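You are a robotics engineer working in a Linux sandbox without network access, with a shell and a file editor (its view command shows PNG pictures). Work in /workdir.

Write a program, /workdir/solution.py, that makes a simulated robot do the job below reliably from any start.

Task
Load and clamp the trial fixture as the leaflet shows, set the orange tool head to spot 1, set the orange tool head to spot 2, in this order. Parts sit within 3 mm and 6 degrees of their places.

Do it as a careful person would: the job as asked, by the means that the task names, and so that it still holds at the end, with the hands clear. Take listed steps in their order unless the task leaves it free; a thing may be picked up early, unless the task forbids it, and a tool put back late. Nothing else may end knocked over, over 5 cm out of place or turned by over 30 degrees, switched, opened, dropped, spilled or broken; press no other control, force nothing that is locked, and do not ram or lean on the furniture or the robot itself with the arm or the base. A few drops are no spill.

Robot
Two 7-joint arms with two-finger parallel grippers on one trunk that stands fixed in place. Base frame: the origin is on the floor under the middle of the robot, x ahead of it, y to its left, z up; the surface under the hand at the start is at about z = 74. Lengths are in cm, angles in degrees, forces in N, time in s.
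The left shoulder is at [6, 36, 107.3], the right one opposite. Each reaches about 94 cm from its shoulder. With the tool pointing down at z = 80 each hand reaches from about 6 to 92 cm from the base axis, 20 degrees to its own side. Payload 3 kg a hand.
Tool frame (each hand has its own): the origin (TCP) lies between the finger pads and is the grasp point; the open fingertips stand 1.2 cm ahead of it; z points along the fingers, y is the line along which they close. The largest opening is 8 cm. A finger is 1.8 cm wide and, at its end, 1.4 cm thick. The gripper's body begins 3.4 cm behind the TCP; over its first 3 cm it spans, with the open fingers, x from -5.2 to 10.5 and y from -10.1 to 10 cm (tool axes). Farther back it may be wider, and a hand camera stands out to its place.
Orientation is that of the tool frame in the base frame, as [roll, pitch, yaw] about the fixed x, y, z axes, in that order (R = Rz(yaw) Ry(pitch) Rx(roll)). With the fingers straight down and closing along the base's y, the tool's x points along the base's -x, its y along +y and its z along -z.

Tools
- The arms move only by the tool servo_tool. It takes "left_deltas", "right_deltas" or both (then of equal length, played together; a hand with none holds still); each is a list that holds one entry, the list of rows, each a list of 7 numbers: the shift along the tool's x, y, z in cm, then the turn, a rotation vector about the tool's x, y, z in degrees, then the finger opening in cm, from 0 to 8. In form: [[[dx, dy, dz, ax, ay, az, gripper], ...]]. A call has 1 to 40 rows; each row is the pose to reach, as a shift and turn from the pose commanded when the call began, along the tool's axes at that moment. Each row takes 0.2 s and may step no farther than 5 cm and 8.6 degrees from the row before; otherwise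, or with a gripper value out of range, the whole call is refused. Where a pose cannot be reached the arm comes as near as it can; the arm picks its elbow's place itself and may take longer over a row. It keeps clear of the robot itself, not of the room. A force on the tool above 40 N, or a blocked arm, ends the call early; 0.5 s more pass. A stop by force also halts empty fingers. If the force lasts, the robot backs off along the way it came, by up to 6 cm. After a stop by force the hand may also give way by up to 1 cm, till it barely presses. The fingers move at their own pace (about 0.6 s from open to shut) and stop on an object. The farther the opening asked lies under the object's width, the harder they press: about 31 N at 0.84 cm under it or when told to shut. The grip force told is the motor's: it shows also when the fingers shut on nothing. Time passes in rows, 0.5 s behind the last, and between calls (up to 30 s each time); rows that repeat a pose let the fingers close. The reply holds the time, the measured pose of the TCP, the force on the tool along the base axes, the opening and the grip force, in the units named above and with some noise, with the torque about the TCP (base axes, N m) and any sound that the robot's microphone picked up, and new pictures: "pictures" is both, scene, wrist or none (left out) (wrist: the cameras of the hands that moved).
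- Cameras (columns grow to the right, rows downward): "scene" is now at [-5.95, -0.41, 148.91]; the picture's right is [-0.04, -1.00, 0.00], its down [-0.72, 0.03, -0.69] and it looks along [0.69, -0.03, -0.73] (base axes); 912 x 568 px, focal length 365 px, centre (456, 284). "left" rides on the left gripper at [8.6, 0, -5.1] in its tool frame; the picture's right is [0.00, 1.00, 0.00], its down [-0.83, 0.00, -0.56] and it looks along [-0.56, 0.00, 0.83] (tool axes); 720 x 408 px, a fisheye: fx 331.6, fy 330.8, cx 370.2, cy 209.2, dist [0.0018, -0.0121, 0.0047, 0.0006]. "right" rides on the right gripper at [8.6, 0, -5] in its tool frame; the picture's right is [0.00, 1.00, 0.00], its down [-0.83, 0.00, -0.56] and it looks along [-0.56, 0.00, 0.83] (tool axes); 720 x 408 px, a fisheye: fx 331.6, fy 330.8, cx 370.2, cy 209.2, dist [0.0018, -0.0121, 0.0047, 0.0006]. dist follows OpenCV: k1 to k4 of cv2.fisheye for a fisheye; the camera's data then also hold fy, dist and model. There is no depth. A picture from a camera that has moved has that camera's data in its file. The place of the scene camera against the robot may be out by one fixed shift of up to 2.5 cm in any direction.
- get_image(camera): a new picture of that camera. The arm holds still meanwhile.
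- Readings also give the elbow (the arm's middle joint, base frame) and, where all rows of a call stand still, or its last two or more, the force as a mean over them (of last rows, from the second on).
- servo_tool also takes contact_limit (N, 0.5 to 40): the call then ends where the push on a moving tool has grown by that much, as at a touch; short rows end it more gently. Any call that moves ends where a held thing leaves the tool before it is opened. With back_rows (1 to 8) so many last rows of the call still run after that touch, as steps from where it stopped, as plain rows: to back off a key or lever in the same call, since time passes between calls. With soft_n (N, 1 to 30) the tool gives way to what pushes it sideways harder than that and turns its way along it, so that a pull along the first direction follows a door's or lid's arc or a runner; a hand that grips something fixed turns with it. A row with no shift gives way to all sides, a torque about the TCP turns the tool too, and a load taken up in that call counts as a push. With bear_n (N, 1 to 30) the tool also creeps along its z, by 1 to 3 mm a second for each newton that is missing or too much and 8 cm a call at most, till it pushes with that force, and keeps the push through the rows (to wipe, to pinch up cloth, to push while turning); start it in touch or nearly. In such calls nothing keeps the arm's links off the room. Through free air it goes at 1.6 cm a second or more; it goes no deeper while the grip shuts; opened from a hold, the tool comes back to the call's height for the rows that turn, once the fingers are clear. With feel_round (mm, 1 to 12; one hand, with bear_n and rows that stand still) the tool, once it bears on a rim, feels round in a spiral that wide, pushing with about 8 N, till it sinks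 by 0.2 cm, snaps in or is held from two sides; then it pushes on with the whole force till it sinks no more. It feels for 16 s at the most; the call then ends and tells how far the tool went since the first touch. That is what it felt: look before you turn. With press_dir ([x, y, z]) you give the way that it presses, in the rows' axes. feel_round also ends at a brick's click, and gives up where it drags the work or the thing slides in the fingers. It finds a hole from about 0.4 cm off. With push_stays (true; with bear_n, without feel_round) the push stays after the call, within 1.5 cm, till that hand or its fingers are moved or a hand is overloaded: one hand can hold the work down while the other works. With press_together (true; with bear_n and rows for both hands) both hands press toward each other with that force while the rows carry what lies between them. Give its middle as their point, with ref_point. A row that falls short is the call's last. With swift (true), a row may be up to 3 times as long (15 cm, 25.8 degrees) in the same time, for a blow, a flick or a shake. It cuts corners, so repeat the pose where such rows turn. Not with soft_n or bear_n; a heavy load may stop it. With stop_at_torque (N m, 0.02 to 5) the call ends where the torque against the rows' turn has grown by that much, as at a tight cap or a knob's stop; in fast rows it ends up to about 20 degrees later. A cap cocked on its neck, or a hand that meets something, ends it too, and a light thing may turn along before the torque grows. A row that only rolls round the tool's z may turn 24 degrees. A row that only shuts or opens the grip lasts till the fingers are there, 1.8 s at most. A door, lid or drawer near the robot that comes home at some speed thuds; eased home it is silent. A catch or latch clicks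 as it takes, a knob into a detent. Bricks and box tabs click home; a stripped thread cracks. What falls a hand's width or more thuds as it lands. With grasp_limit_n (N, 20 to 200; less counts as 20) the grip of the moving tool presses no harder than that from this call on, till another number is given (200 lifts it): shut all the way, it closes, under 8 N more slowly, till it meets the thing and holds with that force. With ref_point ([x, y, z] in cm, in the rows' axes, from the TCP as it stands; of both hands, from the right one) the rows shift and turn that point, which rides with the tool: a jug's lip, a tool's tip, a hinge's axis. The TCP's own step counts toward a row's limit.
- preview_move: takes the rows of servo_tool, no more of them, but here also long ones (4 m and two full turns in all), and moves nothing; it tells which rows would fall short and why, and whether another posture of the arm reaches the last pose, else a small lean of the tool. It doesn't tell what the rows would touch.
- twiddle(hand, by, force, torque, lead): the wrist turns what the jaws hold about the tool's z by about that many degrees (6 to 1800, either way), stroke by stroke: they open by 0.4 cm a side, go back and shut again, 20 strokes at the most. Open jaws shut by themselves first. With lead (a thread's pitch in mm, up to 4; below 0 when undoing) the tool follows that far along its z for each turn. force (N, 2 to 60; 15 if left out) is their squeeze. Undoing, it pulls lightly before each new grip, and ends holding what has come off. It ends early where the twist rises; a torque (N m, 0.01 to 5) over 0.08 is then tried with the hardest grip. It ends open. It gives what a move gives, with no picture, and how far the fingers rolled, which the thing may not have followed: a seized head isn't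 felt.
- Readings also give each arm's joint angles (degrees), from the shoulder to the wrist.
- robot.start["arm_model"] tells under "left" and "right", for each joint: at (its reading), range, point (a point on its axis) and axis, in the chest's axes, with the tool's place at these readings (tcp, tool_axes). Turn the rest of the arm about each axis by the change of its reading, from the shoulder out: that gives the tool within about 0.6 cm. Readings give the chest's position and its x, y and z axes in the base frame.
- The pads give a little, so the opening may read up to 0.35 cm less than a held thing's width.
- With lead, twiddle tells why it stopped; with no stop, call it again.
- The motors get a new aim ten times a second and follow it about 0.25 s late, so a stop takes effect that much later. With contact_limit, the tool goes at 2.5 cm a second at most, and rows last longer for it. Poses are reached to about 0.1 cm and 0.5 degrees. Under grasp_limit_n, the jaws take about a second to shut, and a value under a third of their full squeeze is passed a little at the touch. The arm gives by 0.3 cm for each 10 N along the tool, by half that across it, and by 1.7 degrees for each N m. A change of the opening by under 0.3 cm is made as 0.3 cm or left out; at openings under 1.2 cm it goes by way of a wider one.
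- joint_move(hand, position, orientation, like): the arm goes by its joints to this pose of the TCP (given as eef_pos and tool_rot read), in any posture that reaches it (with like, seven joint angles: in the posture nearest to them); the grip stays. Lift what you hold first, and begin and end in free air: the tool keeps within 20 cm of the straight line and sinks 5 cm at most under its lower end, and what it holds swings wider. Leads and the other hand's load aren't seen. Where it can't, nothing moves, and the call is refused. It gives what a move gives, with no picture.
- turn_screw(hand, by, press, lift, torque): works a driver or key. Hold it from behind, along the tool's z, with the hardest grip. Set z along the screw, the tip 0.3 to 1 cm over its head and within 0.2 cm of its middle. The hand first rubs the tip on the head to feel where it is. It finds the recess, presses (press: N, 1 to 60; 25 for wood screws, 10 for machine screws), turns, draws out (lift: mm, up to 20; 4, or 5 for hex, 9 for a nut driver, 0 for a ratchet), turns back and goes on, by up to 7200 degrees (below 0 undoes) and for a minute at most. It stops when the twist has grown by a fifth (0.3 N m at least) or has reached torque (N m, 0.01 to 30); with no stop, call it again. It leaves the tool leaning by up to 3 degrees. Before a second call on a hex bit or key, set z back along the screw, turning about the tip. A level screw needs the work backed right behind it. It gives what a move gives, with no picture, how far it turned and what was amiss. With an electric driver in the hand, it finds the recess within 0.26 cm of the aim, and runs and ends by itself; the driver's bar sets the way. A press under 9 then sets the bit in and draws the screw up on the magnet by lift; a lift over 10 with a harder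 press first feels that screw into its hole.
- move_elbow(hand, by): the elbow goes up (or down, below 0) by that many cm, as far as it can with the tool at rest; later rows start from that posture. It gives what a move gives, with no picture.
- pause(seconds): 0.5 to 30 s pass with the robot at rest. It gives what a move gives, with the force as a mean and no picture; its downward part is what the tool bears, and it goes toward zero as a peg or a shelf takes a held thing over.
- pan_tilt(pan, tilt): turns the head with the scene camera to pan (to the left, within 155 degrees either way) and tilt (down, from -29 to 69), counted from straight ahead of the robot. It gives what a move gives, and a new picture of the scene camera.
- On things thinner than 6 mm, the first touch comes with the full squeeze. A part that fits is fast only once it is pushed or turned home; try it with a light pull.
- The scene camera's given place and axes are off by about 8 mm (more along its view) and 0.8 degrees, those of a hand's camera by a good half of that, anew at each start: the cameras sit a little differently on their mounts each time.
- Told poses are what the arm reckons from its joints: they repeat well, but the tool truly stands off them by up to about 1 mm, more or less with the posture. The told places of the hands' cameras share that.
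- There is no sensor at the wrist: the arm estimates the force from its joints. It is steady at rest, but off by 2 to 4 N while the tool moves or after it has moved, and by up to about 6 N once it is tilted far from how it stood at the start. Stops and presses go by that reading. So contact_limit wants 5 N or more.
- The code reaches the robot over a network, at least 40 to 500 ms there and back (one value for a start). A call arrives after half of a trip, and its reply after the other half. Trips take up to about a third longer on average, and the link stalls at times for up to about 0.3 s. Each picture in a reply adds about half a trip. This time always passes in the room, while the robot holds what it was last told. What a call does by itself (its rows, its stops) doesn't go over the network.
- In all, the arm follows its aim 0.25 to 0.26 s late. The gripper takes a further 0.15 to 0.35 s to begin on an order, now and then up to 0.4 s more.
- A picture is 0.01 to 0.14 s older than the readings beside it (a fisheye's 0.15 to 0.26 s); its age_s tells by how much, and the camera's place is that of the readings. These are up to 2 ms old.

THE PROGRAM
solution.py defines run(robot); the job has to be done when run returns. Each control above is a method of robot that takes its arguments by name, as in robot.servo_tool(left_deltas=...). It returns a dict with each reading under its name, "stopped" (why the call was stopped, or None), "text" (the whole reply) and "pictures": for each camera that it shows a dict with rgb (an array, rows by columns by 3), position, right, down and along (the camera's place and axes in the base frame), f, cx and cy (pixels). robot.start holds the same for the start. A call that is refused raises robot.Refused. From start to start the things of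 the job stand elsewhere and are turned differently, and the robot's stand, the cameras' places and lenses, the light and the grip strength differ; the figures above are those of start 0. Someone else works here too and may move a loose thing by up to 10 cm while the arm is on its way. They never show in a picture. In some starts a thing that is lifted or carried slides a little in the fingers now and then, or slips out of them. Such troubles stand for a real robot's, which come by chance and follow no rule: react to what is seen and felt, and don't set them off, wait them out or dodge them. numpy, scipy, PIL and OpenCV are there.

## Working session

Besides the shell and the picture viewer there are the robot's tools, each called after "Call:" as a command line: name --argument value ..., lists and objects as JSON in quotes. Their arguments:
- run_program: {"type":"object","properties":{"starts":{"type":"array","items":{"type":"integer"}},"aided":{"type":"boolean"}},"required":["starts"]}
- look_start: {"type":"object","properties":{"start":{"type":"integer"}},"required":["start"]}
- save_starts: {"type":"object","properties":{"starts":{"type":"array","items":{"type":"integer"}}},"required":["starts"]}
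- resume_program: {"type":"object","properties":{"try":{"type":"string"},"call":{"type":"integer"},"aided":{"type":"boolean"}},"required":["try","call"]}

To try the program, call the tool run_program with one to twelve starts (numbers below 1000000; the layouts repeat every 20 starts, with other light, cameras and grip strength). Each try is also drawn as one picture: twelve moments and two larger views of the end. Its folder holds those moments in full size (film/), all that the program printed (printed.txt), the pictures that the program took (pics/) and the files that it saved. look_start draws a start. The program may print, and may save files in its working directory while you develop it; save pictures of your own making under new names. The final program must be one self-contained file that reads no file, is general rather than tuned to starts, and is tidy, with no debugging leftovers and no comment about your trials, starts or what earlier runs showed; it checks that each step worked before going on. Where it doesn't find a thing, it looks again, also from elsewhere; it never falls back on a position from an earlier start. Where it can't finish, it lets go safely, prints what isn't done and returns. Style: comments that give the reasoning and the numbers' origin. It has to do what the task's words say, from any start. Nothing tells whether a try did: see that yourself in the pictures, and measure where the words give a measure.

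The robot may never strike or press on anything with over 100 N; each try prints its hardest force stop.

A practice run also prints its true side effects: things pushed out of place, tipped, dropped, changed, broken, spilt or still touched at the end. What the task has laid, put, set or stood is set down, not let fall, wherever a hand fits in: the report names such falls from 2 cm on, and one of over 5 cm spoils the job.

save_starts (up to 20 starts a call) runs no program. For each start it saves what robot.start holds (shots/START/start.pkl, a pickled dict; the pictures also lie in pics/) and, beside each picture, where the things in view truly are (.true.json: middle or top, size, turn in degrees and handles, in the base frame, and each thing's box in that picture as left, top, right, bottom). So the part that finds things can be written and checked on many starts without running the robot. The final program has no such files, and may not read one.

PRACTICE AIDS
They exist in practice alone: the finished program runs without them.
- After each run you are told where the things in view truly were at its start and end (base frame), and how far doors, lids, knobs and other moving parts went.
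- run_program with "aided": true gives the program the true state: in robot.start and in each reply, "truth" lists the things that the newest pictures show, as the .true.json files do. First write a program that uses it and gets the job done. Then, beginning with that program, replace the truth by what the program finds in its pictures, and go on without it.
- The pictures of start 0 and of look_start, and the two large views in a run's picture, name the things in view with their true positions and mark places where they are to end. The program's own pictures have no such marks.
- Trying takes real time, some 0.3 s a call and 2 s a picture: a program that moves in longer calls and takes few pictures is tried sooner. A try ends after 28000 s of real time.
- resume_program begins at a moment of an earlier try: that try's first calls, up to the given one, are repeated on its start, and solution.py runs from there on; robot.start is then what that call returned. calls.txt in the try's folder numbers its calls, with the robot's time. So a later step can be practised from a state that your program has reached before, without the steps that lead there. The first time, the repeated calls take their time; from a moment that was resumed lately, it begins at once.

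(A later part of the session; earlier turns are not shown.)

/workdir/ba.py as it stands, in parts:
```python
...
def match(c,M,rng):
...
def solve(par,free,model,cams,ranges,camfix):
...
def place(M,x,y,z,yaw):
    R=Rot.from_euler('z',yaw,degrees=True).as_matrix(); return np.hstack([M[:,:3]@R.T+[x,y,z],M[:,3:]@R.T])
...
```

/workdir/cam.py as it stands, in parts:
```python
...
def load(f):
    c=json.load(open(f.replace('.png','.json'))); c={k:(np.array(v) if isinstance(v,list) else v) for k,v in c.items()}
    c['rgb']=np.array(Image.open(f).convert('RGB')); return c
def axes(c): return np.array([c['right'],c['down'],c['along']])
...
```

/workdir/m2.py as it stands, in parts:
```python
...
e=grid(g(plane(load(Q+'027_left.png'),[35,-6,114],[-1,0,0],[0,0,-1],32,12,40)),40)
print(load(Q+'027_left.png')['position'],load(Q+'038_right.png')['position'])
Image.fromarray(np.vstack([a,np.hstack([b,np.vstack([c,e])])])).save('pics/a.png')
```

View /workdir/pics/a.png

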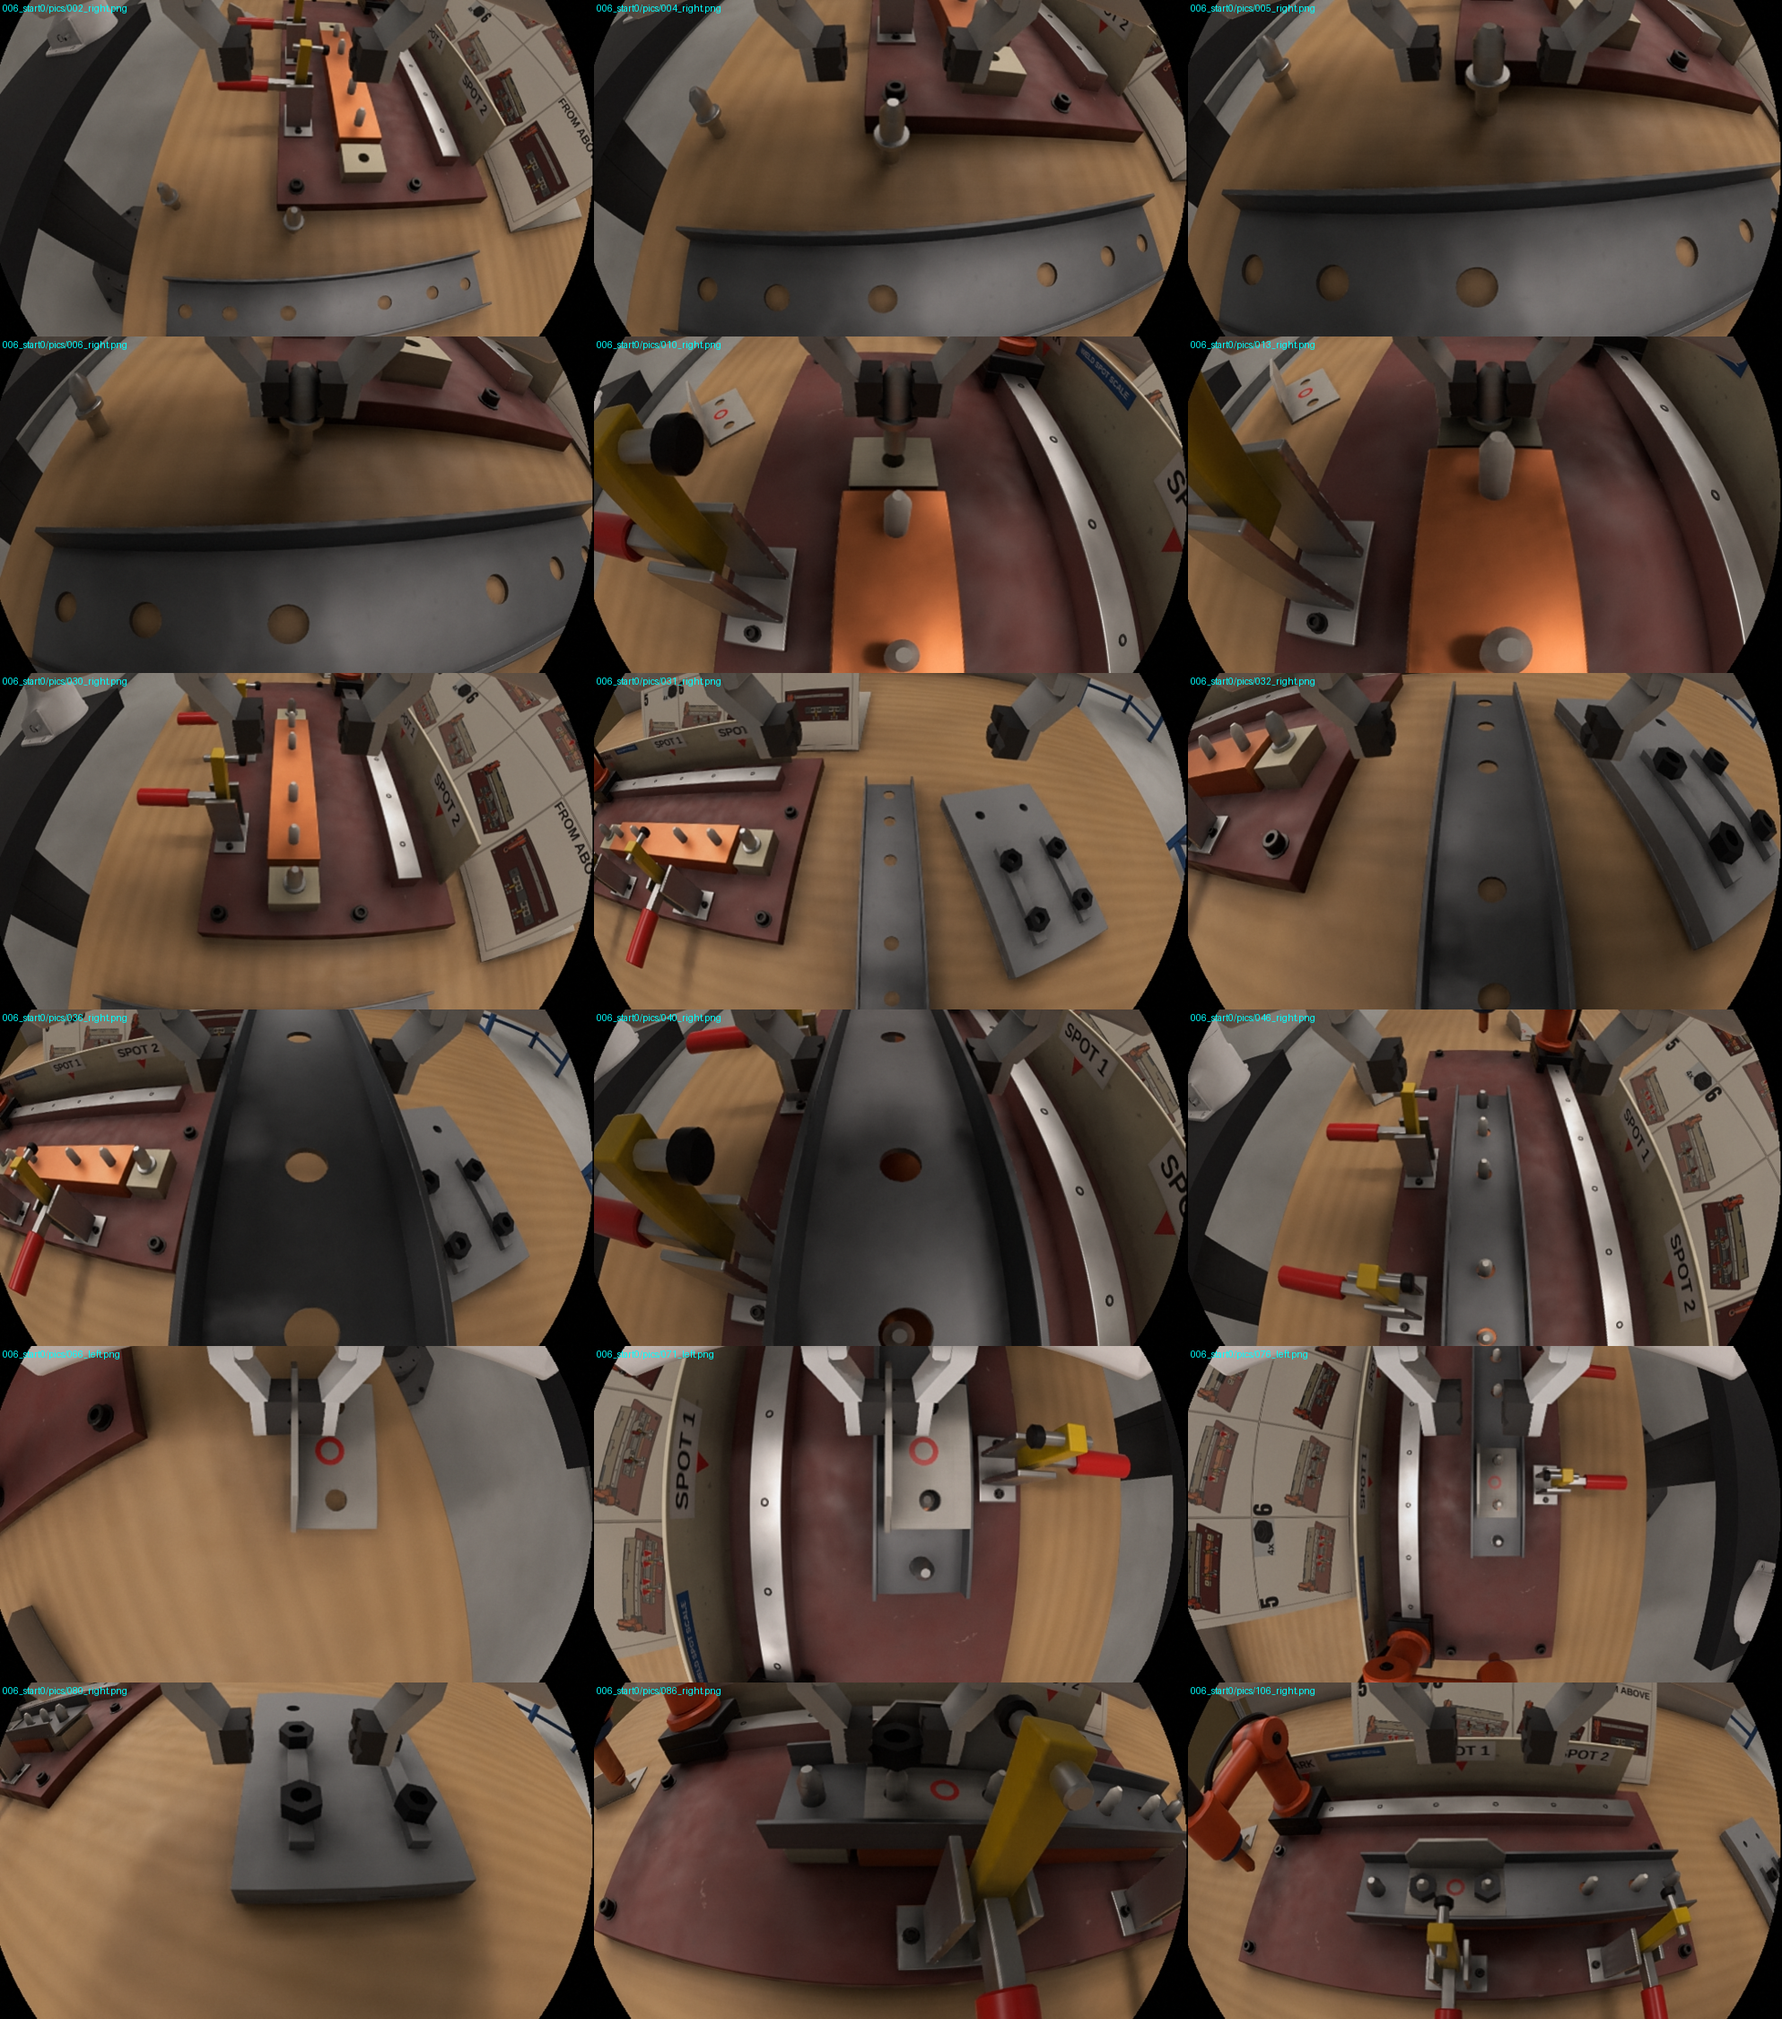

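```bash
cd /workdir; mkdir -p src; cat > src/a_geom.py <<'E'
"""Load and clamp the trial fixture, then set its tool head to spot 1 and to spot 2.

The leaflet's order: two locating pins (cone up) into the end blocks, the cross member (open
side up) over the pins, two seat brackets (upright at the back) over the studs, four weld nuts
over the studs, both toggle clamps shut.

Every thing is modelled as a few convex solids. The same models serve to find a thing (their
edges are fitted to the pictures) and to keep the hands clear of it. The fits leave about half a
millimetre of play, far less than the cameras' mounting errors, so the hand cameras are first
calibrated on the fixture, and each part is aimed from one picture that shows both the held part
and its place. Lengths are in cm, angles in degrees, forces in N; poses are 4 x 4 matrices.
"""
import itertools

import cv2
import numpy as np
from scipy.spatial import ConvexHull
from scipy.spatial.transform import Rotation

TABLE_Z = 74.0  # the bench top, as the task gives it


class Failed(Exception):
    """A step did not work; the message says which."""


# --------------------------------------------------------------------------------- geometry

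def frame(x=0.0, y=0.0, z=0.0, yaw=0.0, pitch=0.0, roll=0.0):
    pose = np.eye(4)
    pose[:3, :3] = Rotation.from_euler("xyz", [roll, pitch, yaw], degrees=True).as_matrix()
    pose[:3, 3] = x, y, z
    return pose


def twist(delta):
    """The pose given by a shift and a rotation vector."""
    pose = np.eye(4)
    pose[:3, :3] = cv2.Rodrigues(np.radians(np.asarray(delta[3:6], float)))[0]
    pose[:3, 3] = delta[:3]
    return pose


def untwist(pose):
    return np.r_[pose[:3, 3], Rotation.from_matrix(pose[:3, :3]).as_rotvec(degrees=True)]


inv = np.linalg.inv
norm = np.linalg.norm


def apply(pose, points):
    return np.asarray(points, float) @ pose[:3, :3].T + pose[:3, 3]


def raised(pose, height):
    return frame(z=height) @ pose


def yaw_of(pose):
    """The heading of a pose, read from its y axis, which stays level when a thing pitches."""
    return np.degrees(np.arctan2(-pose[0, 1], pose[1, 1]))


def gap(a, b):
    """Distance and angle between two poses."""
    delta = untwist(inv(a) @ b)
    return norm(delta[:3]), norm(delta[3:])


def box(xs, ys, zs):
    return np.array(list(itertools.product(xs, ys, zs)), float)


def circle(x, y, z, radius, sides=24, phase=0.0):
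    angle = np.radians(phase + np.arange(sides) * 360 / sides)
    return np.c_[x + radius * np.cos(angle), y + radius * np.sin(angle), np.full(sides, z)]


def lathe(x, y, profile, sides=24, phase=0.0):
    """A round solid about a vertical axis, from (height, radius) pairs."""
    return np.vstack([circle(x, y, z, radius, sides, phase) for z, radius in profile])


class Shape:
    """A union of convex solids, with closed lines (holes, paint) marked on their faces.

    A mark runs anticlockwise as seen from outside. Each row of `edges` is a short piece of an
    edge: its middle, its extent, and the normals of the two faces that meet there.
    """

    def __init__(self, solids, marks=(), spacing=0.3):
        edges, planes = [], []

        def sample(a, b, left, right):
            count = max(1, round(norm(b - a) / spacing))
            for k in range(count):
                edges.append(np.r_[a + (b - a) * (k + 0.5) / count, (b - a) / count, left, right])

        for corners in solids:
            hull = ConvexHull(corners)
            planes.append(np.unique(hull.equations.round(5) + 0.0, axis=0))
            normals = hull.equations[:, :3]
            for i, neighbours in enumerate(hull.neighbors):
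                for j in neighbours:
                    if j > i and normals[i] @ normals[j] < 0.9999:
                        a, b = np.intersect1d(hull.simplices[i], hull.simplices[j])
                        sample(corners[a], corners[b], normals[i], normals[j])
        solid_edges = len(edges)
        for line in marks:
            normal = np.cross(line[1] - line[0], line[2] - line[1])
            for a, b in zip(line, np.roll(line, -1, 0)):
                sample(a, b, normal / norm(normal), normal / norm(normal))
        self.solids = solids
        self.edges = np.array(edges)
        self.marked = np.arange(len(edges)) >= solid_edges
        # Faces that meet at under 32 degrees stand for a curved surface: only its outline shows.
        self.smooth = ((self.edges[:, 6:9] * self.edges[:, 9:]).sum(1) > 0.85) & ~self.marked
        self.planes = np.vstack(planes)
        self.first_plane = np.cumsum([0] + [len(p) for p in planes[:-1]])
        self.corners = np.vstack(solids)
        self.low, self.high = self.corners.min(0), self.corners.max(0)
        self.middle = (self.low + self.high) / 2

    def distance(self, points):
        """How far points lie outside the shape (a little too short off its corners)."""
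        beyond = points @ self.planes[:, :3].T + self.planes[:, 3]
        return np.maximum.reduceat(beyond, self.first_plane, axis=1).min(1)

    def hides(self, eye, points):
        """Whether the line from each point to the eye passes through the shape."""
        # Solids shrink by 0.3 mm here, so that they do not hide what lies on their own faces.
        start = points @ self.planes[:, :3].T + self.planes[:, 3] + 0.03
        rate = (eye - points) @ self.planes[:, :3].T + 1e-9
        crossing = -start / rate
        enter = np.maximum.reduceat(np.where(rate < 0, crossing, 0), self.first_plane, axis=1)
        leave = np.minimum.reduceat(np.where(rate > 0, crossing, 1), self.first_plane, axis=1)
        return (np.maximum(enter, 0) < np.minimum(leave, 1)).any(1)

    def skin(self, step):
        """Points about `step` apart all over the shape, for clearance checks."""
        points = []
        for corners in self.solids:
            for a, b, c in corners[ConvexHull(corners).simplices]:
                n = int(max(norm(b - a), norm(c - a), norm(c - b)) / step) + 1
                points += [a + (i * (b - a) + j * (c - a)) / n
                           for i in range(n + 1) for j in range(n + 1 - i)]
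        points = np.vstack([self.corners, points])
        return points[np.unique((points / step).round(), axis=0, return_index=True)[1]]


class Thing:
    def __init__(self, shape, pose):
        self.shape, self.pose = shape, pose

    @property
    def middle(self):
        return apply(self.pose, self.shape.middle)


def clearance(points, things, enough=2.0):
    """The least distance of the points from the things and the bench, counted up to `enough`."""
    least = min(enough, points[:, 2].min() - TABLE_Z)
    for thing in things:
        local = apply(inv(thing.pose), points)
        near = ((local > thing.shape.low - enough) & (local < thing.shape.high + enough)).all(1)
        if near.any():
            least = min(least, thing.shape.distance(local[near]).min())
    return least

E
cat > src/b_models.py <<'E'

# ----------------------------------------------------------------------------------- models
# Sizes are measured from calibrated pictures. The fixture's frame lies on the bench under the
# middle of the copper bar: x towards the rail, y to the left along the bar.

BORES = (12.8, -12.8)            # y of the pins' bores
SPOTS = (6.5, -6.5)              # y of spots 1 and 2, and of the brackets and clamps
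STUDS = (8.9, 4.1, -4.1, -8.9)   # y of the studs
PARK = 25.5                      # y of the parked tool head
PLATE_TOP, BLOCK_TOP, BAR_TOP, STUD_TOP = 1.6, 3.6, 3.9, 6.1
CLAMP_PIVOT = (-5.9, 6.6)        # x and z
CLAMP_OPEN = 85.0                # the lever's angle from upright when open

FIXTURE = Shape(
    [box((-8.0, 15.0), (-16.4, 29.4), (0, PLATE_TOP)),
     box((-2.15, 2.15), (-10.65, 10.65), (PLATE_TOP, BAR_TOP)),
     box((8.85, 11.15), (-12.45, 28.5), (PLATE_TOP, 3.5)),                        # rail
     box((14.0, 14.3), (-12.45, 28.5), (PLATE_TOP, 8.65))]                        # spot scale
    + [box((-2, 2), (y - 1.6, y + 1.6), (PLATE_TOP, BLOCK_TOP)) for y in BORES]
    + [lathe(0, y, [(BAR_TOP, 0.46), (5.5, 0.46), (STUD_TOP, 0.2)], 12) for y in STUDS]
    + [box((-7.4, -4.4), (y - 2.4, y + 2.4), (PLATE_TOP, 1.9)) for y in SPOTS]    # clamp feet
    + [box((-7.1, -4.7), (y + side * 0.75, y + side * 1.05), (1.9, 7.3))          # clamp cheeks
       for y in SPOTS for side in (-1, 1)]
    + [lathe(x, y, [(PLATE_TOP, 0.53), (2.4, 0.53)], 12)                          # screw heads
       for x in (-6.4, 5.4) for y in (-14.8, 27.8)],
    [circle(0, y, BLOCK_TOP, 0.515) for y in BORES]
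    + [np.array([[14, y + 0.65, 5.85], [14, y, 4.5], [14, y - 0.65, 5.85]]) for y in SPOTS],
    spacing=0.4)

# A shut clamp's lever about its pivot: arm, spindle, rubber foot, handle bar and red grip.
LEVER = Shape([box((-0.5, 4.9), (-0.6, 0.6), (-0.45, 0.45)),
               lathe(4.4, 0, [(-1.5, 0.25), (1.1, 0.25)], 12),
               lathe(4.4, 0, [(-2.0, 0.5), (-1.5, 0.5)], 12),
               box((-0.5, 0.5), (-0.4, 0.4), (0.45, 3.1)),
               lathe(0, 0, [(3.1, 0.8), (8.1, 0.8)], 16)], spacing=0.4)

# The tool head, with y = 0 at its middle: carriage, column, elbow, arm, head, tip and knob.
KNOB = (0.3, 17.4)  # x of the black knob, and the height at which it is held
TOOL_HEAD = Shape([box((7.6, 12.4), (-2.6, 2.6), (2.0, 5.0)),
                   lathe(10, 0, [(5.0, 2.1), (13.0, 2.1)], 16),
                   apply(frame(10, 0, 13.6, roll=90), lathe(0, 0, [(-2.2, 2.2), (2.2, 2.2)], 16)),
                   apply(frame(0, 0, 13.5, pitch=90), lathe(0, 0, [(1.8, 1.2), (8.5, 1.5)], 16)),
                   lathe(KNOB[0], 0, [(11.0, 1.8), (14.9, 1.8)], 16),
                   lathe(KNOB[0], 0, [(6.7, 0.3), (7.2, 0.6), (11.0, 0.6)], 12),
                   lathe(KNOB[0], 0, [(14.9, 1.1), (18.9, 1.1)], 16)], spacing=0.5)

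# The loose parts, each with its origin under its middle as it stands in the fixture.
PIN = Shape([lathe(0, 0, [(0, 0.48), (1.8, 0.48)]),
             lathe(0, 0, [(1.8, 0.9), (2.1, 0.9)]),
             lathe(0, 0, [(2.1, 0.59), (3.6, 0.59), (4.3, 0.24)])], spacing=0.2)

CROSS_MEMBER = Shape([box((-2.65, 2.65), (-14.5, 14.5), (0, 0.2)),
                      box((-2.8, -2.62), (-14.5, 14.5), (0, 1.7)),
                      box((2.62, 2.8), (-14.5, 14.5), (0, 1.7))],
                     [circle(0, y, 0.2, 0.62) for y in BORES + STUDS], spacing=0.5)

BRACKET = Shape([box((-2.1, 2.0), (-3.8, 3.8), (0, 0.25)),
                 np.vstack([box((1.97, 2.2), (-3.8, 3.8), (0, 2.4)),
                            box((1.97, 2.2), (-2.4, 2.4), (4.03,))])],
                [circle(0, y, 0.25, 0.545) for y in (-2.4, 2.4)]
                + [circle(0.3, 0, 0.25, radius) for radius in (0.445, 0.72)])

NUT_HEIGHT = 0.95
NUT = Shape([lathe(0, 0, [(0, 1.097), (NUT_HEIGHT, 1.097)], 6)],  # 1.9 across the flats, along y
            [circle(0, 0, NUT_HEIGHT, 0.5, 16), circle(0, 0, 0, 0.5, 16)[::-1]], spacing=0.2)

BOARD_TOP, RIB_TOP = 1.8, 2.6
BOARD = Shape([box((-10, 10), (-6.2, 6.2), (0, BOARD_TOP))]
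              + [box((-8, 2), (y - 0.57, y + 0.57), (BOARD_TOP, RIB_TOP)) for y in (-3, 3)],
              [circle(6.5, y, BOARD_TOP, 0.55) for y in (-3, 3)], spacing=0.5)

# One finger, from its pad outwards along y (tip, then the flared root), in the tool's axes.
FINGER = Shape([box((-0.9, 0.9), (0, 1.4), (-0.7, 1.2)),
                np.vstack([box((-0.9, 0.9), (0.7, 1.4), (-0.7,)),
                           box((-1.1, 1.1), (0.9, 2.5), (-2.6, -3.6))])])

# The gripper's housing, the box on its back, the camera with its stalk, and the wrist.
PALM = Shape([np.vstack([box((-1.8, 1.8), (-9.3, 9.3), (-3.4,)),
                         box((-2.0, 2.0), (-10.1, 10.1), (-4.5,)),
                         box((-3.1, 3.1), (-10.1, 10.1), (-10.5,))]),
              box((-5.2, -2.7), (-1.7, 1.7), (-8.5, -4.4)),
              apply(frame(9.0, 0, -6.3, pitch=-34), box((-1.3, 1.3), (-1.3, 1.3), (-1.6, 1.3))),
              apply(frame(5.3, 0, -8.0, pitch=-22), box((-2.8, 2.8), (-0.6, 0.6), (-0.6, 0.6))),
              lathe(0, 0, [(-10.5, 5.0), (-28, 6.0)], 12)])

E
cat > src/c_vision.py <<'E'

# ----------------------------------------------------------------------------------- vision

# Colours as (log R/G, log G/B), which shade does not change. A camera's colour cast shifts them
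# all alike, so it is read off the bench's wood.
WOOD = np.array([0.28, 0.39])
GREY = np.array([0.0, 0.0])
MAROON = np.array([0.55, 0.05])


def sample(image, pixels):
    """The image's values at pixel positions of shape (rows, columns, 2); zero outside it."""
    pixels = pixels.astype(np.float32)
    return cv2.remap(image, pixels[..., 0], pixels[..., 1], cv2.INTER_LINEAR)


class View:
    """A picture with its camera. `screens` are the things in front of the lens (the fingers)."""

    def __init__(self, picture, mount=np.eye(4), screens=()):
        u, _, vt = np.linalg.svd(np.array([picture[k] for k in ("right", "down", "along")]).T)
        self.told = frame(*picture["position"])
        self.told[:3, :3] = u @ vt
        self.pose = self.told @ mount
        self.screens = list(screens)
        self.focal = np.array([picture["f"], picture.get("fy", picture["f"])])
        self.centre = np.array([picture["cx"], picture["cy"]])
        self.fisheye = picture["dist"] if picture.get("model") == "fisheye" else None
        rgb = np.asarray(picture["rgb"], np.float32)
        self.image = cv2.GaussianBlur(rgb, (0, 0), 0.7)
        rows, columns = np.indices(rgb.shape[:2])
        self.valid = np.zeros(rgb.shape[:2], np.float32)
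        self.valid[3:-3, 3:-3] = 1
        if self.fisheye is not None:  # the lens's image circle ends at about 61 degrees
            radius = np.hypot(columns - self.centre[0], rows - self.centre[1])
            self.valid[radius > 1.05 * self.focal[0]] = 0
        dx = cv2.Sobel(self.image, -1, 1, 0, scale=1 / 8)
        dy = cv2.Sobel(self.image, -1, 0, 1, scale=1 / 8)
        xx, yy, xy = (dx * dx).mean(2), (dy * dy).mean(2), (dx * dy).mean(2)
        # Most of a picture is flat, so the median slope measures the grain.
        self.grain = max(0.5, float(np.sqrt(np.median((xx + yy)[self.valid > 0]))))
        # The edge field: direction as a doubled angle, length near 1 on any clear edge.
        field = np.dstack([xx - yy, 2 * xy]) / (xx + yy + (3 * self.grain) ** 2)[..., None]
        self._fields = {0: field * self.valid[..., None]}
        self._chroma = None

    def project(self, points, camera=None):
        local = apply(inv(self.pose if camera is None else camera), points)
        radius = norm(local[..., :2], axis=-1) + 1e-9
        if self.fisheye is None:
            scale = 1 / np.maximum(local[..., 2], 1e-3)
        else:
            angle = np.arctan2(radius, local[..., 2])
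            scale = angle * np.polyval([*self.fisheye[::-1], 1], angle ** 2) / radius
        return self.centre + self.focal * local[..., :2] * scale[..., None]

    def sees(self, points, things=()):
        seen = sample(self.valid, self.project(points)[None])[0] > 0.99
        for thing in [*self.screens, *things]:
            back = inv(thing.pose)
            if seen.any():
                seen[seen] = ~thing.shape.hides(apply(back, self.pose[:3, 3]),
                                                apply(back, points[seen]))
        return seen

    def outline(self, shape, pose, things=()):
        """The pieces of a shape's edges that show in this picture, in the shape's frame."""
        edges = shape.edges
        to_eye = apply(inv(pose), self.pose[:3, 3]) - edges[:, :3]
        left, right = (to_eye * edges[:, 6:9]).sum(1) > 0, (to_eye * edges[:, 9:]).sum(1) > 0
        edges = edges[np.where(shape.smooth, left ^ right, left | right)]
        return edges[self.sees(apply(pose, edges[:, :3]), [Thing(shape, pose), *things]), :6]

    def trace(self, edges, pose):
        """Where pieces of edge fall: pixels, normals, and weights (less when under 3 px long)."""
        pixels = self.project(apply(pose, edges[:, :3]))
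        along = self.project(apply(pose, edges[:, :3] + 0.01 * edges[:, 3:6])) - pixels
        length = norm(along, axis=1) + 1e-12
        normals = np.c_[along[:, 1], -along[:, 0]] / length[:, None]
        return pixels, normals, np.minimum(1, 100 * length / 3)

    def support(self, pixels, normals, blur=0):
        """From -1 to 1: whether the picture has edges with these normals at these pixels."""
        if blur not in self._fields:
            # Blurring spreads an edge that is some 4 px wide; the gain restores its height.
            self._fields[blur] = (cv2.GaussianBlur(self._fields[0], (0, 0), blur)
                                  * np.float32(np.hypot(1, blur / 2)))
        doubled = np.c_[normals[:, 0] ** 2 - normals[:, 1] ** 2, 2 * normals.prod(1)]
        return (sample(self._fields[blur], pixels) * doubled).sum(-1)

    def nearest_edges(self, pixels, normals, reach):
        """For each pixel the best edge along its normal, near and strong, and a weight for it."""
        steps = np.arange(-2 * reach - 1.5, 2 * reach + 1.6, 0.5)
        line = pixels[:, None] + steps[:, None] * normals[:, None]
        aside = normals[:, None, ::-1] * [1, -1]
        profile = sum(sample(self.image, line + k * aside) for k in (-1, 0, 1)) / 3
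        slope = np.sqrt(((profile[:, 2:] - profile[:, :-2]) ** 2).mean(2))
        before, here, after, steps = slope[:, :-2], slope[:, 1:-1], slope[:, 2:], steps[2:-2]
        clear = here ** 2 / (here ** 2 + (3 * self.grain) ** 2) * (here >= before) * (here > after)
        best = (clear * np.sqrt(here) * np.exp(-0.5 * (steps / reach) ** 2)).argmax(1)
        before, here, after, clear = (a[np.arange(len(best)), best]
                                      for a in (before, here, after, clear))
        peak = np.clip(0.25 * (after - before) / (2 * here - before - after + 1e-6), -0.25, 0.25)
        return pixels + (steps[best] + peak)[:, None] * normals, clear

    @property
    def chroma(self):
        if self._chroma is None:
            logs = np.log(cv2.GaussianBlur(self.image, (0, 0), 0.8) + 4)
            chroma = logs[..., :2] - logs[..., 1:]
            lit = chroma[::3, ::3][self.image[::3, ::3, 0] > 60]
            wood = WOOD
            for window in (0.2, 0.15, 0.1):
                near = lit[norm(lit - wood, axis=1) < window]
                if len(near) > 0.05 * len(lit):
                    wood = np.median(near, axis=0)
            self._chroma = (chroma - wood + WOOD).astype(np.float32)
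        return self._chroma

    def likeness(self, colour):
        """From 0 to 1 for each pixel: this colour rather than the other two."""
        share = np.ones(self.valid.shape, np.float32)
        for other in (WOOD, GREY, MAROON):
            if other is not colour:
                way = (self.chroma - other) @ (colour - other) / norm(colour - other) ** 2
                # Bright steel mirrors the bench, so half the way to grey already counts in full.
                share = np.minimum(share, np.clip((way - 0.2) / 0.3, 0, 1))
        return share.astype(np.float32)

    def uncovered(self, things):
        """1 where the picture shows something other than these things or the fingers."""
        mask = self.valid.copy()
        for thing in [*self.screens, *things]:
            for corners in thing.shape.solids:
                # The lens bends straight edges: take the outline in a flat projection first.
                local = apply(inv(self.pose) @ thing.pose, corners)
                flat = local[:, :2] / np.maximum(local[:, 2:], 0.5)
                ring = local[cv2.convexHull(flat.astype(np.float32), returnPoints=False)[:, 0]]
                ring[:, 2] = np.maximum(ring[:, 2], 0.5)
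                ring = np.linspace(ring, np.roll(ring, -1, 0), 12, axis=1).reshape(-1, 3)
                cv2.fillPoly(mask, [self.project(ring, np.eye(4)).round().astype(np.int32)], 0)
        return cv2.erode(mask, np.ones((5, 5), np.uint8))


def agreement(shape, pose, views, things=()):
    """How well the pictures bear out a shape's edges: about 0.7 where it is, 0 where it isn't."""
    total, count = 0.0, 8.0  # the start value keeps a glimpse of a few edges from counting much
    for view in views:
        edges = view.outline(shape, pose, things)
        if len(edges):
            pixels, normals, weights = view.trace(edges, pose)
            total += view.support(pixels[None], normals)[0] @ weights
            count += weights.sum()
    return total / count


def scan(shape, pose, views, things, span, step, axes=np.eye(3)[:2]):
    """Slide a shape over a grid along two axes; return its best score and that pose."""
    line = np.arange(-round(span / step), round(span / step) + 1) * step
    shifts = np.array(list(itertools.product(line, line)))
    total, count = np.zeros(len(shifts)), 8.0
    for view in views:
        edges = view.outline(shape, pose, things)
        edges = edges[::1 + len(edges) // 300]
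        if len(edges):
            pixels, normals, weights = view.trace(edges, pose)
            points = apply(pose, edges[:, :3])
            rates = np.array([view.project(points + a / 2) - view.project(points - a / 2)
                              for a in axes])
            blur = int(min(6, 0.5 * step * np.median(norm(rates, axis=2).max(0))))
            total += view.support(pixels + np.tensordot(shifts, rates, 1), normals, blur) @ weights
            count += weights.sum()
    best = total.argmax()
    return total[best] / count, frame(*shifts[best] @ axes) @ pose


def fit(shape, views, model, spread, things=(), reaches=(3, 2, 1.2, 1)):
    """Fit parameters so that a shape's edges fall on the pictures' edges.

    model(x) gives the shape's pose and each view's camera pose; `spread` is how far each
    parameter is expected to lie from zero, which holds those that the pictures leave open.
    """
    spread = np.asarray(spread, float)
    x = np.zeros(len(spread))
    stored = [view.pose for view in views]
    outlines = None
    for reach in reaches:
        pose, cameras = model(x)
        for view, camera in zip(views, cameras):
            view.pose = camera
        if outlines is None or reach >= 2:
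            outlines = [view.outline(shape, pose, things) for view in views]
        matches = []
        for k, (view, edges) in enumerate(zip(views, outlines)):
            if len(edges):
                pixels, normals, weights = view.trace(edges, pose)
                found, clear = view.nearest_edges(pixels, normals, reach)
                # Errors along an edge go together: a picture counts as 60 points good to 0.5 px.
                weights = weights * clear * 4 * min(1, 60 / weights.sum())
                matches.append((k, edges[:, :3], found, normals, weights))
        if not matches:
            break

        def misses(values):
            pose, cameras = model(values)
            return np.concatenate([
                ((views[k].project(apply(pose, points), cameras[k]) - found) * normals).sum(1)
                for k, points, found, normals, _ in matches])

        miss = misses(x)
        slopes = np.array([misses(x + 0.01 * unit) - miss for unit in np.eye(len(x))]).T / 0.01
        weights = np.concatenate([match[4] for match in matches])
        change = np.zeros(len(x))
        for scale in (1.5, 1, 0.7, 0.5, 0.5):  # outliers count less and less
            robust = weights / (1 + ((miss + slopes @ change) / (scale * reach)) ** 2)
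            change = -np.linalg.solve(slopes.T * robust @ slopes + np.diag(spread ** -2),
                                      slopes.T @ (robust * miss) + x / spread ** 2)
        x = x + change
    for view, camera in zip(views, stored):
        view.pose = camera
    return x


def refine(shape, pose, views, spread, things=(), about=None, reaches=(3, 2, 1.2, 1)):
    """Fit a shape's pose. `spread` holds shifts and turns in the frame `about`."""
    about = frame(*apply(pose, shape.middle)) if about is None else about
    local, cameras = inv(about) @ pose, [view.pose for view in views]

    def model(x):
        return about @ twist(x) @ local, cameras

    return model(fit(shape, views, model, spread, things, reaches))[0]


def plan_view(views, things, colour, centre, half, step):
    """A map, seen from above, of where a level plane shows a colour (1), others (-1) or nothing.

    Where views differ, a height other than the plane's is seen, so the lowest value counts.
    """
    line = np.arange(-half, half + step / 2, step)
    grid = np.stack(np.meshgrid(line, line, [0], indexing="ij"), -1)[:, :, 0] + centre
    result = np.full(grid.shape[:2], np.inf, np.float32)
    for view in views:
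        pixels = view.project(grid)
        seen = sample(view.uncovered(things), pixels) > 0.99
        result[seen] = np.minimum(result, 2 * sample(view.likeness(colour), pixels) - 1)[seen]
    result[np.isinf(result)] = 0
    return result, grid


def patches(views, things, colour, size, centre, half, count):
    """Poses of the best rectangles of a colour and size that have another colour round them."""
    step = np.clip(min(size) / 8, 0.2, 1.0)
    image, grid = plan_view(views, things, colour, centre, half, step)
    rim = max(0.8, 2 * step)
    reach = int((norm(size) / 2 + rim) / step) + 1
    x, y = np.mgrid[-reach:reach + 1, -reach:reach + 1] * step
    yaws = [0] if size[0] == size[1] else np.arange(0, 180, np.clip(120 / max(size), 3, 20))
    scores = []
    for yaw in np.radians(yaws):
        beyond = np.maximum(abs(x * np.cos(yaw) + y * np.sin(yaw)) - size[0] / 2,
                            abs(y * np.cos(yaw) - x * np.sin(yaw)) - size[1] / 2)
        inside, around = beyond <= 0, (beyond > 0.2) & (beyond <= rim + 0.2)
        scores.append(cv2.filter2D(image, -1, inside / inside.sum() - 0.7 * around / around.sum()))
    best, turn = np.max(scores, 0), np.argmax(scores, 0)
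    found = []
    while len(found) < count and best.max() > 0:  # bare bench scores -0.3, a perfect patch 1.7
        at = np.unravel_index(best.argmax(), best.shape)
        found.append(frame(*grid[at], yaw=yaws[turn[at]]))
        best[norm(grid - grid[at], axis=2) < max(1.8, min(size) / 2)] = 0
    return found

E
cat > dev.py <<'E'
import glob,json,pickle,sys,time,os
from PIL import Image
for _f in sorted(glob.glob('/workdir/src/[a-y]_*.py')): exec(compile(open(_f).read(),_f,'exec'))
np.set_printoptions(precision=2,suppress=True,linewidth=170)
def loadpic(f):
    c=json.load(open(f.replace('.png','.json'))); c={k:(np.array(v) if isinstance(v,list) else v) for k,v in c.items()}
    c['rgb']=np.array(Image.open(f).convert('RGB')); return c
def fingers_at(tool,w,m=0): return [Thing(FINGER,tool@frame(yaw=a)@frame(y=w/2-m)) for a in (0,180)]
def overlay(view,things,sc=2,gain=1.3,occl=None):
    im=cv2.resize(np.clip(view.image*gain,0,255).astype(np.uint8),None,fx=sc,fy=sc,interpolation=cv2.INTER_CUBIC)
    cols=[(0,255,0),(0,255,255),(255,255,0),(255,0,255),(80,160,255)]
    for i,t in enumerate(things):
        e=view.outline(t.shape,t.pose,[o for o in (things if occl is None else occl) if o is not t])
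        for u in view.project(apply(t.pose,e[:,:3])):
            x,y=int(round((u[0]+.5)*sc-1)),int(round((u[1]+.5)*sc-1)); im[y:y+2,x:x+2]=cols[i%5]
    return im
def crop(view,things,P,r,sc=4,gain=1.5,occl=None):
    u=view.project(np.array(P,float)); im=overlay(view,things,sc,gain,occl)
    return cv2.getRectSubPix(im,(2*r*sc,2*r*sc),(float(np.clip(int(u[0]*sc),0,im.shape[1]-1))+.5,float(np.clip(int(u[1]*sc),0,im.shape[0]-1))+.5))[::-1,::-1]
def sheet(ims,cols,out='pics/a.png'):
    h=max(i.shape[0] for i in ims);w=max(i.shape[1] for i in ims)
    W=np.zeros((h*((len(ims)+cols-1)//cols),w*cols,3),np.uint8)
    for k,i in enumerate(ims): W[k//cols*h:k//cols*h+i.shape[0],k%cols*w:k%cols*w+i.shape[1]]=i
    Image.fromarray(W).save(out)
def rig(F,a=(85,85),y=25.5):
    return [Thing(FIXTURE,F),Thing(TOOL_HEAD,F@frame(y=y))]+[Thing(LEVER,F@frame(CLAMP_PIVOT[0],s,CLAMP_PIVOT[1],pitch=-b)) for s,b in zip(SPOTS,a)]
E
cat > t1.py <<'E'
from dev import *
log=pickle.load(open('runs/005_start13/meas.pkl','rb'))
def mk(l):
    T=np.eye(4);T[:3,:3]=l['R'];T[:3,3]=l['p']; return View(l['pic'],screens=fingers_at(T,8)),T
V,TT=zip(*[mk(l) for l in log]); vs=V[:13]
F0=frame(57,17,74)
model=lambda x:(F0@twist([*x[:3],0,0,x[3]]),[v.told@twist(x[4:]) for v in vs])
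t=time.time();x=fit(FIXTURE,vs,model,[1,1,.05,1,.5,.5,.5,.5,.5,.5],rig(F0)[1:],(8,5,3,2,1.2,1));print(x,time.time()-t)
F=model(x)[0]
for v in V: v.pose=v.told@twist(x[4:])
for v in V:
    a=agreement(FIXTURE,F,[v],rig(F)[1:])
    G=refine(FIXTURE,F,[v],[.15]*6,rig(F)[1:],about=frame(*v.pose[:3,3])); 
    print(untwist(inv(F)@G),round(a,2),round(agreement(FIXTURE,G,[v],rig(G)[1:]),2),v.grain)
    v.pose=F0@inv(G)@v.pose
pickle.dump([v.pose for v in V],open('poses13.pkl','wb'))
sheet([overlay(V[k],rig(F0)+V[k].screens,1.4)[::-1,::-1] for k in (1,2,5,7,9,11)],2)
E
python3 t1.py
```

```text
[-0.03  0.08 -0.   -0.11  0.28 -0.14 -0.18  0.29  0.34  0.1 ] 1.4373195171356201
[ 0.04 -0.06  0.14 -0.04 -0.05  0.  ] 0.72 0.76 1.2449482679367065
[ 0.01 -0.02 -0.05  0.07  0.02 -0.02] 0.7 0.72 1.333906888961792
[ 0.03 -0.02 -0.05  0.09 -0.11 -0.  ] 0.67 0.68 1.0219991207122803
[-0.01  0.02 -0.01 -0.01 -0.03  0.01] 0.7 0.7 1.1466509103775024
[-0.03 -0.02  0.04 -0.   -0.01  0.03] 0.72 0.72 1.1374802589416504
[ 0.02  0.    0.02 -0.04  0.06 -0.07] 0.73 0.74 1.1071007251739502
[-0.01 -0.01  0.02 -0.01 -0.01 -0.06] 0.73 0.73 1.1221923828125
[-0.08 -0.05  0.08 -0.01 -0.04 -0.07] 0.71 0.72 0.9193297624588013
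[-0.04 -0.03  0.01  0.05 -0.03  0.01] 0.7 0.71 1.1758073568344116
[ 0.01 -0.04 -0.04  0.1  -0.03  0.03] 0.71 0.72 1.099971055984497
[ 0.04 -0.01 -0.07 -0.06 -0.07  0.06] 0.65 0.7 1.1681382656097412
[-0.02  0.   -0.01 -0.03  0.03  0.05] 0.71 0.72 1.206068515777588
[-0.02  0.12  0.03  0.09  0.04  0.01] 0.68 0.73 1.0402966737747192
[-0.04  0.01  0.03  0.05  0.05  0.02] 0.72 0.73 1.0190458297729492
[-0.02  0.    0.    0.05  0.04  0.07] 0.74 0.74 1.0743824243545532
[ 0.04 -0.06 -0.15 -0.16  0.01  0.08] 0.63 0.65 0.8472614288330078
[-0.07 -0.06 -0.02  0.09  0.04 -0.07] 0.68 0.77 0.8007932901382446
[-0.01 -0.09  0.04  0.12  0.05 -0.05] 0.7 0.75 0.8802938461303711
[-0.06 -0.02  0.02  0.16  0.02  0.02] 0.75 0.77 0.9402552843093872
[-0.05  0.02 -0.08  0.04  0.02 -0.06] 0.71 0.75 0.9058100581169128
[ 0.02 -0.04 -0.11  0.11  0.02 -0.06] 0.67 0.73 0.9577084183692932
```

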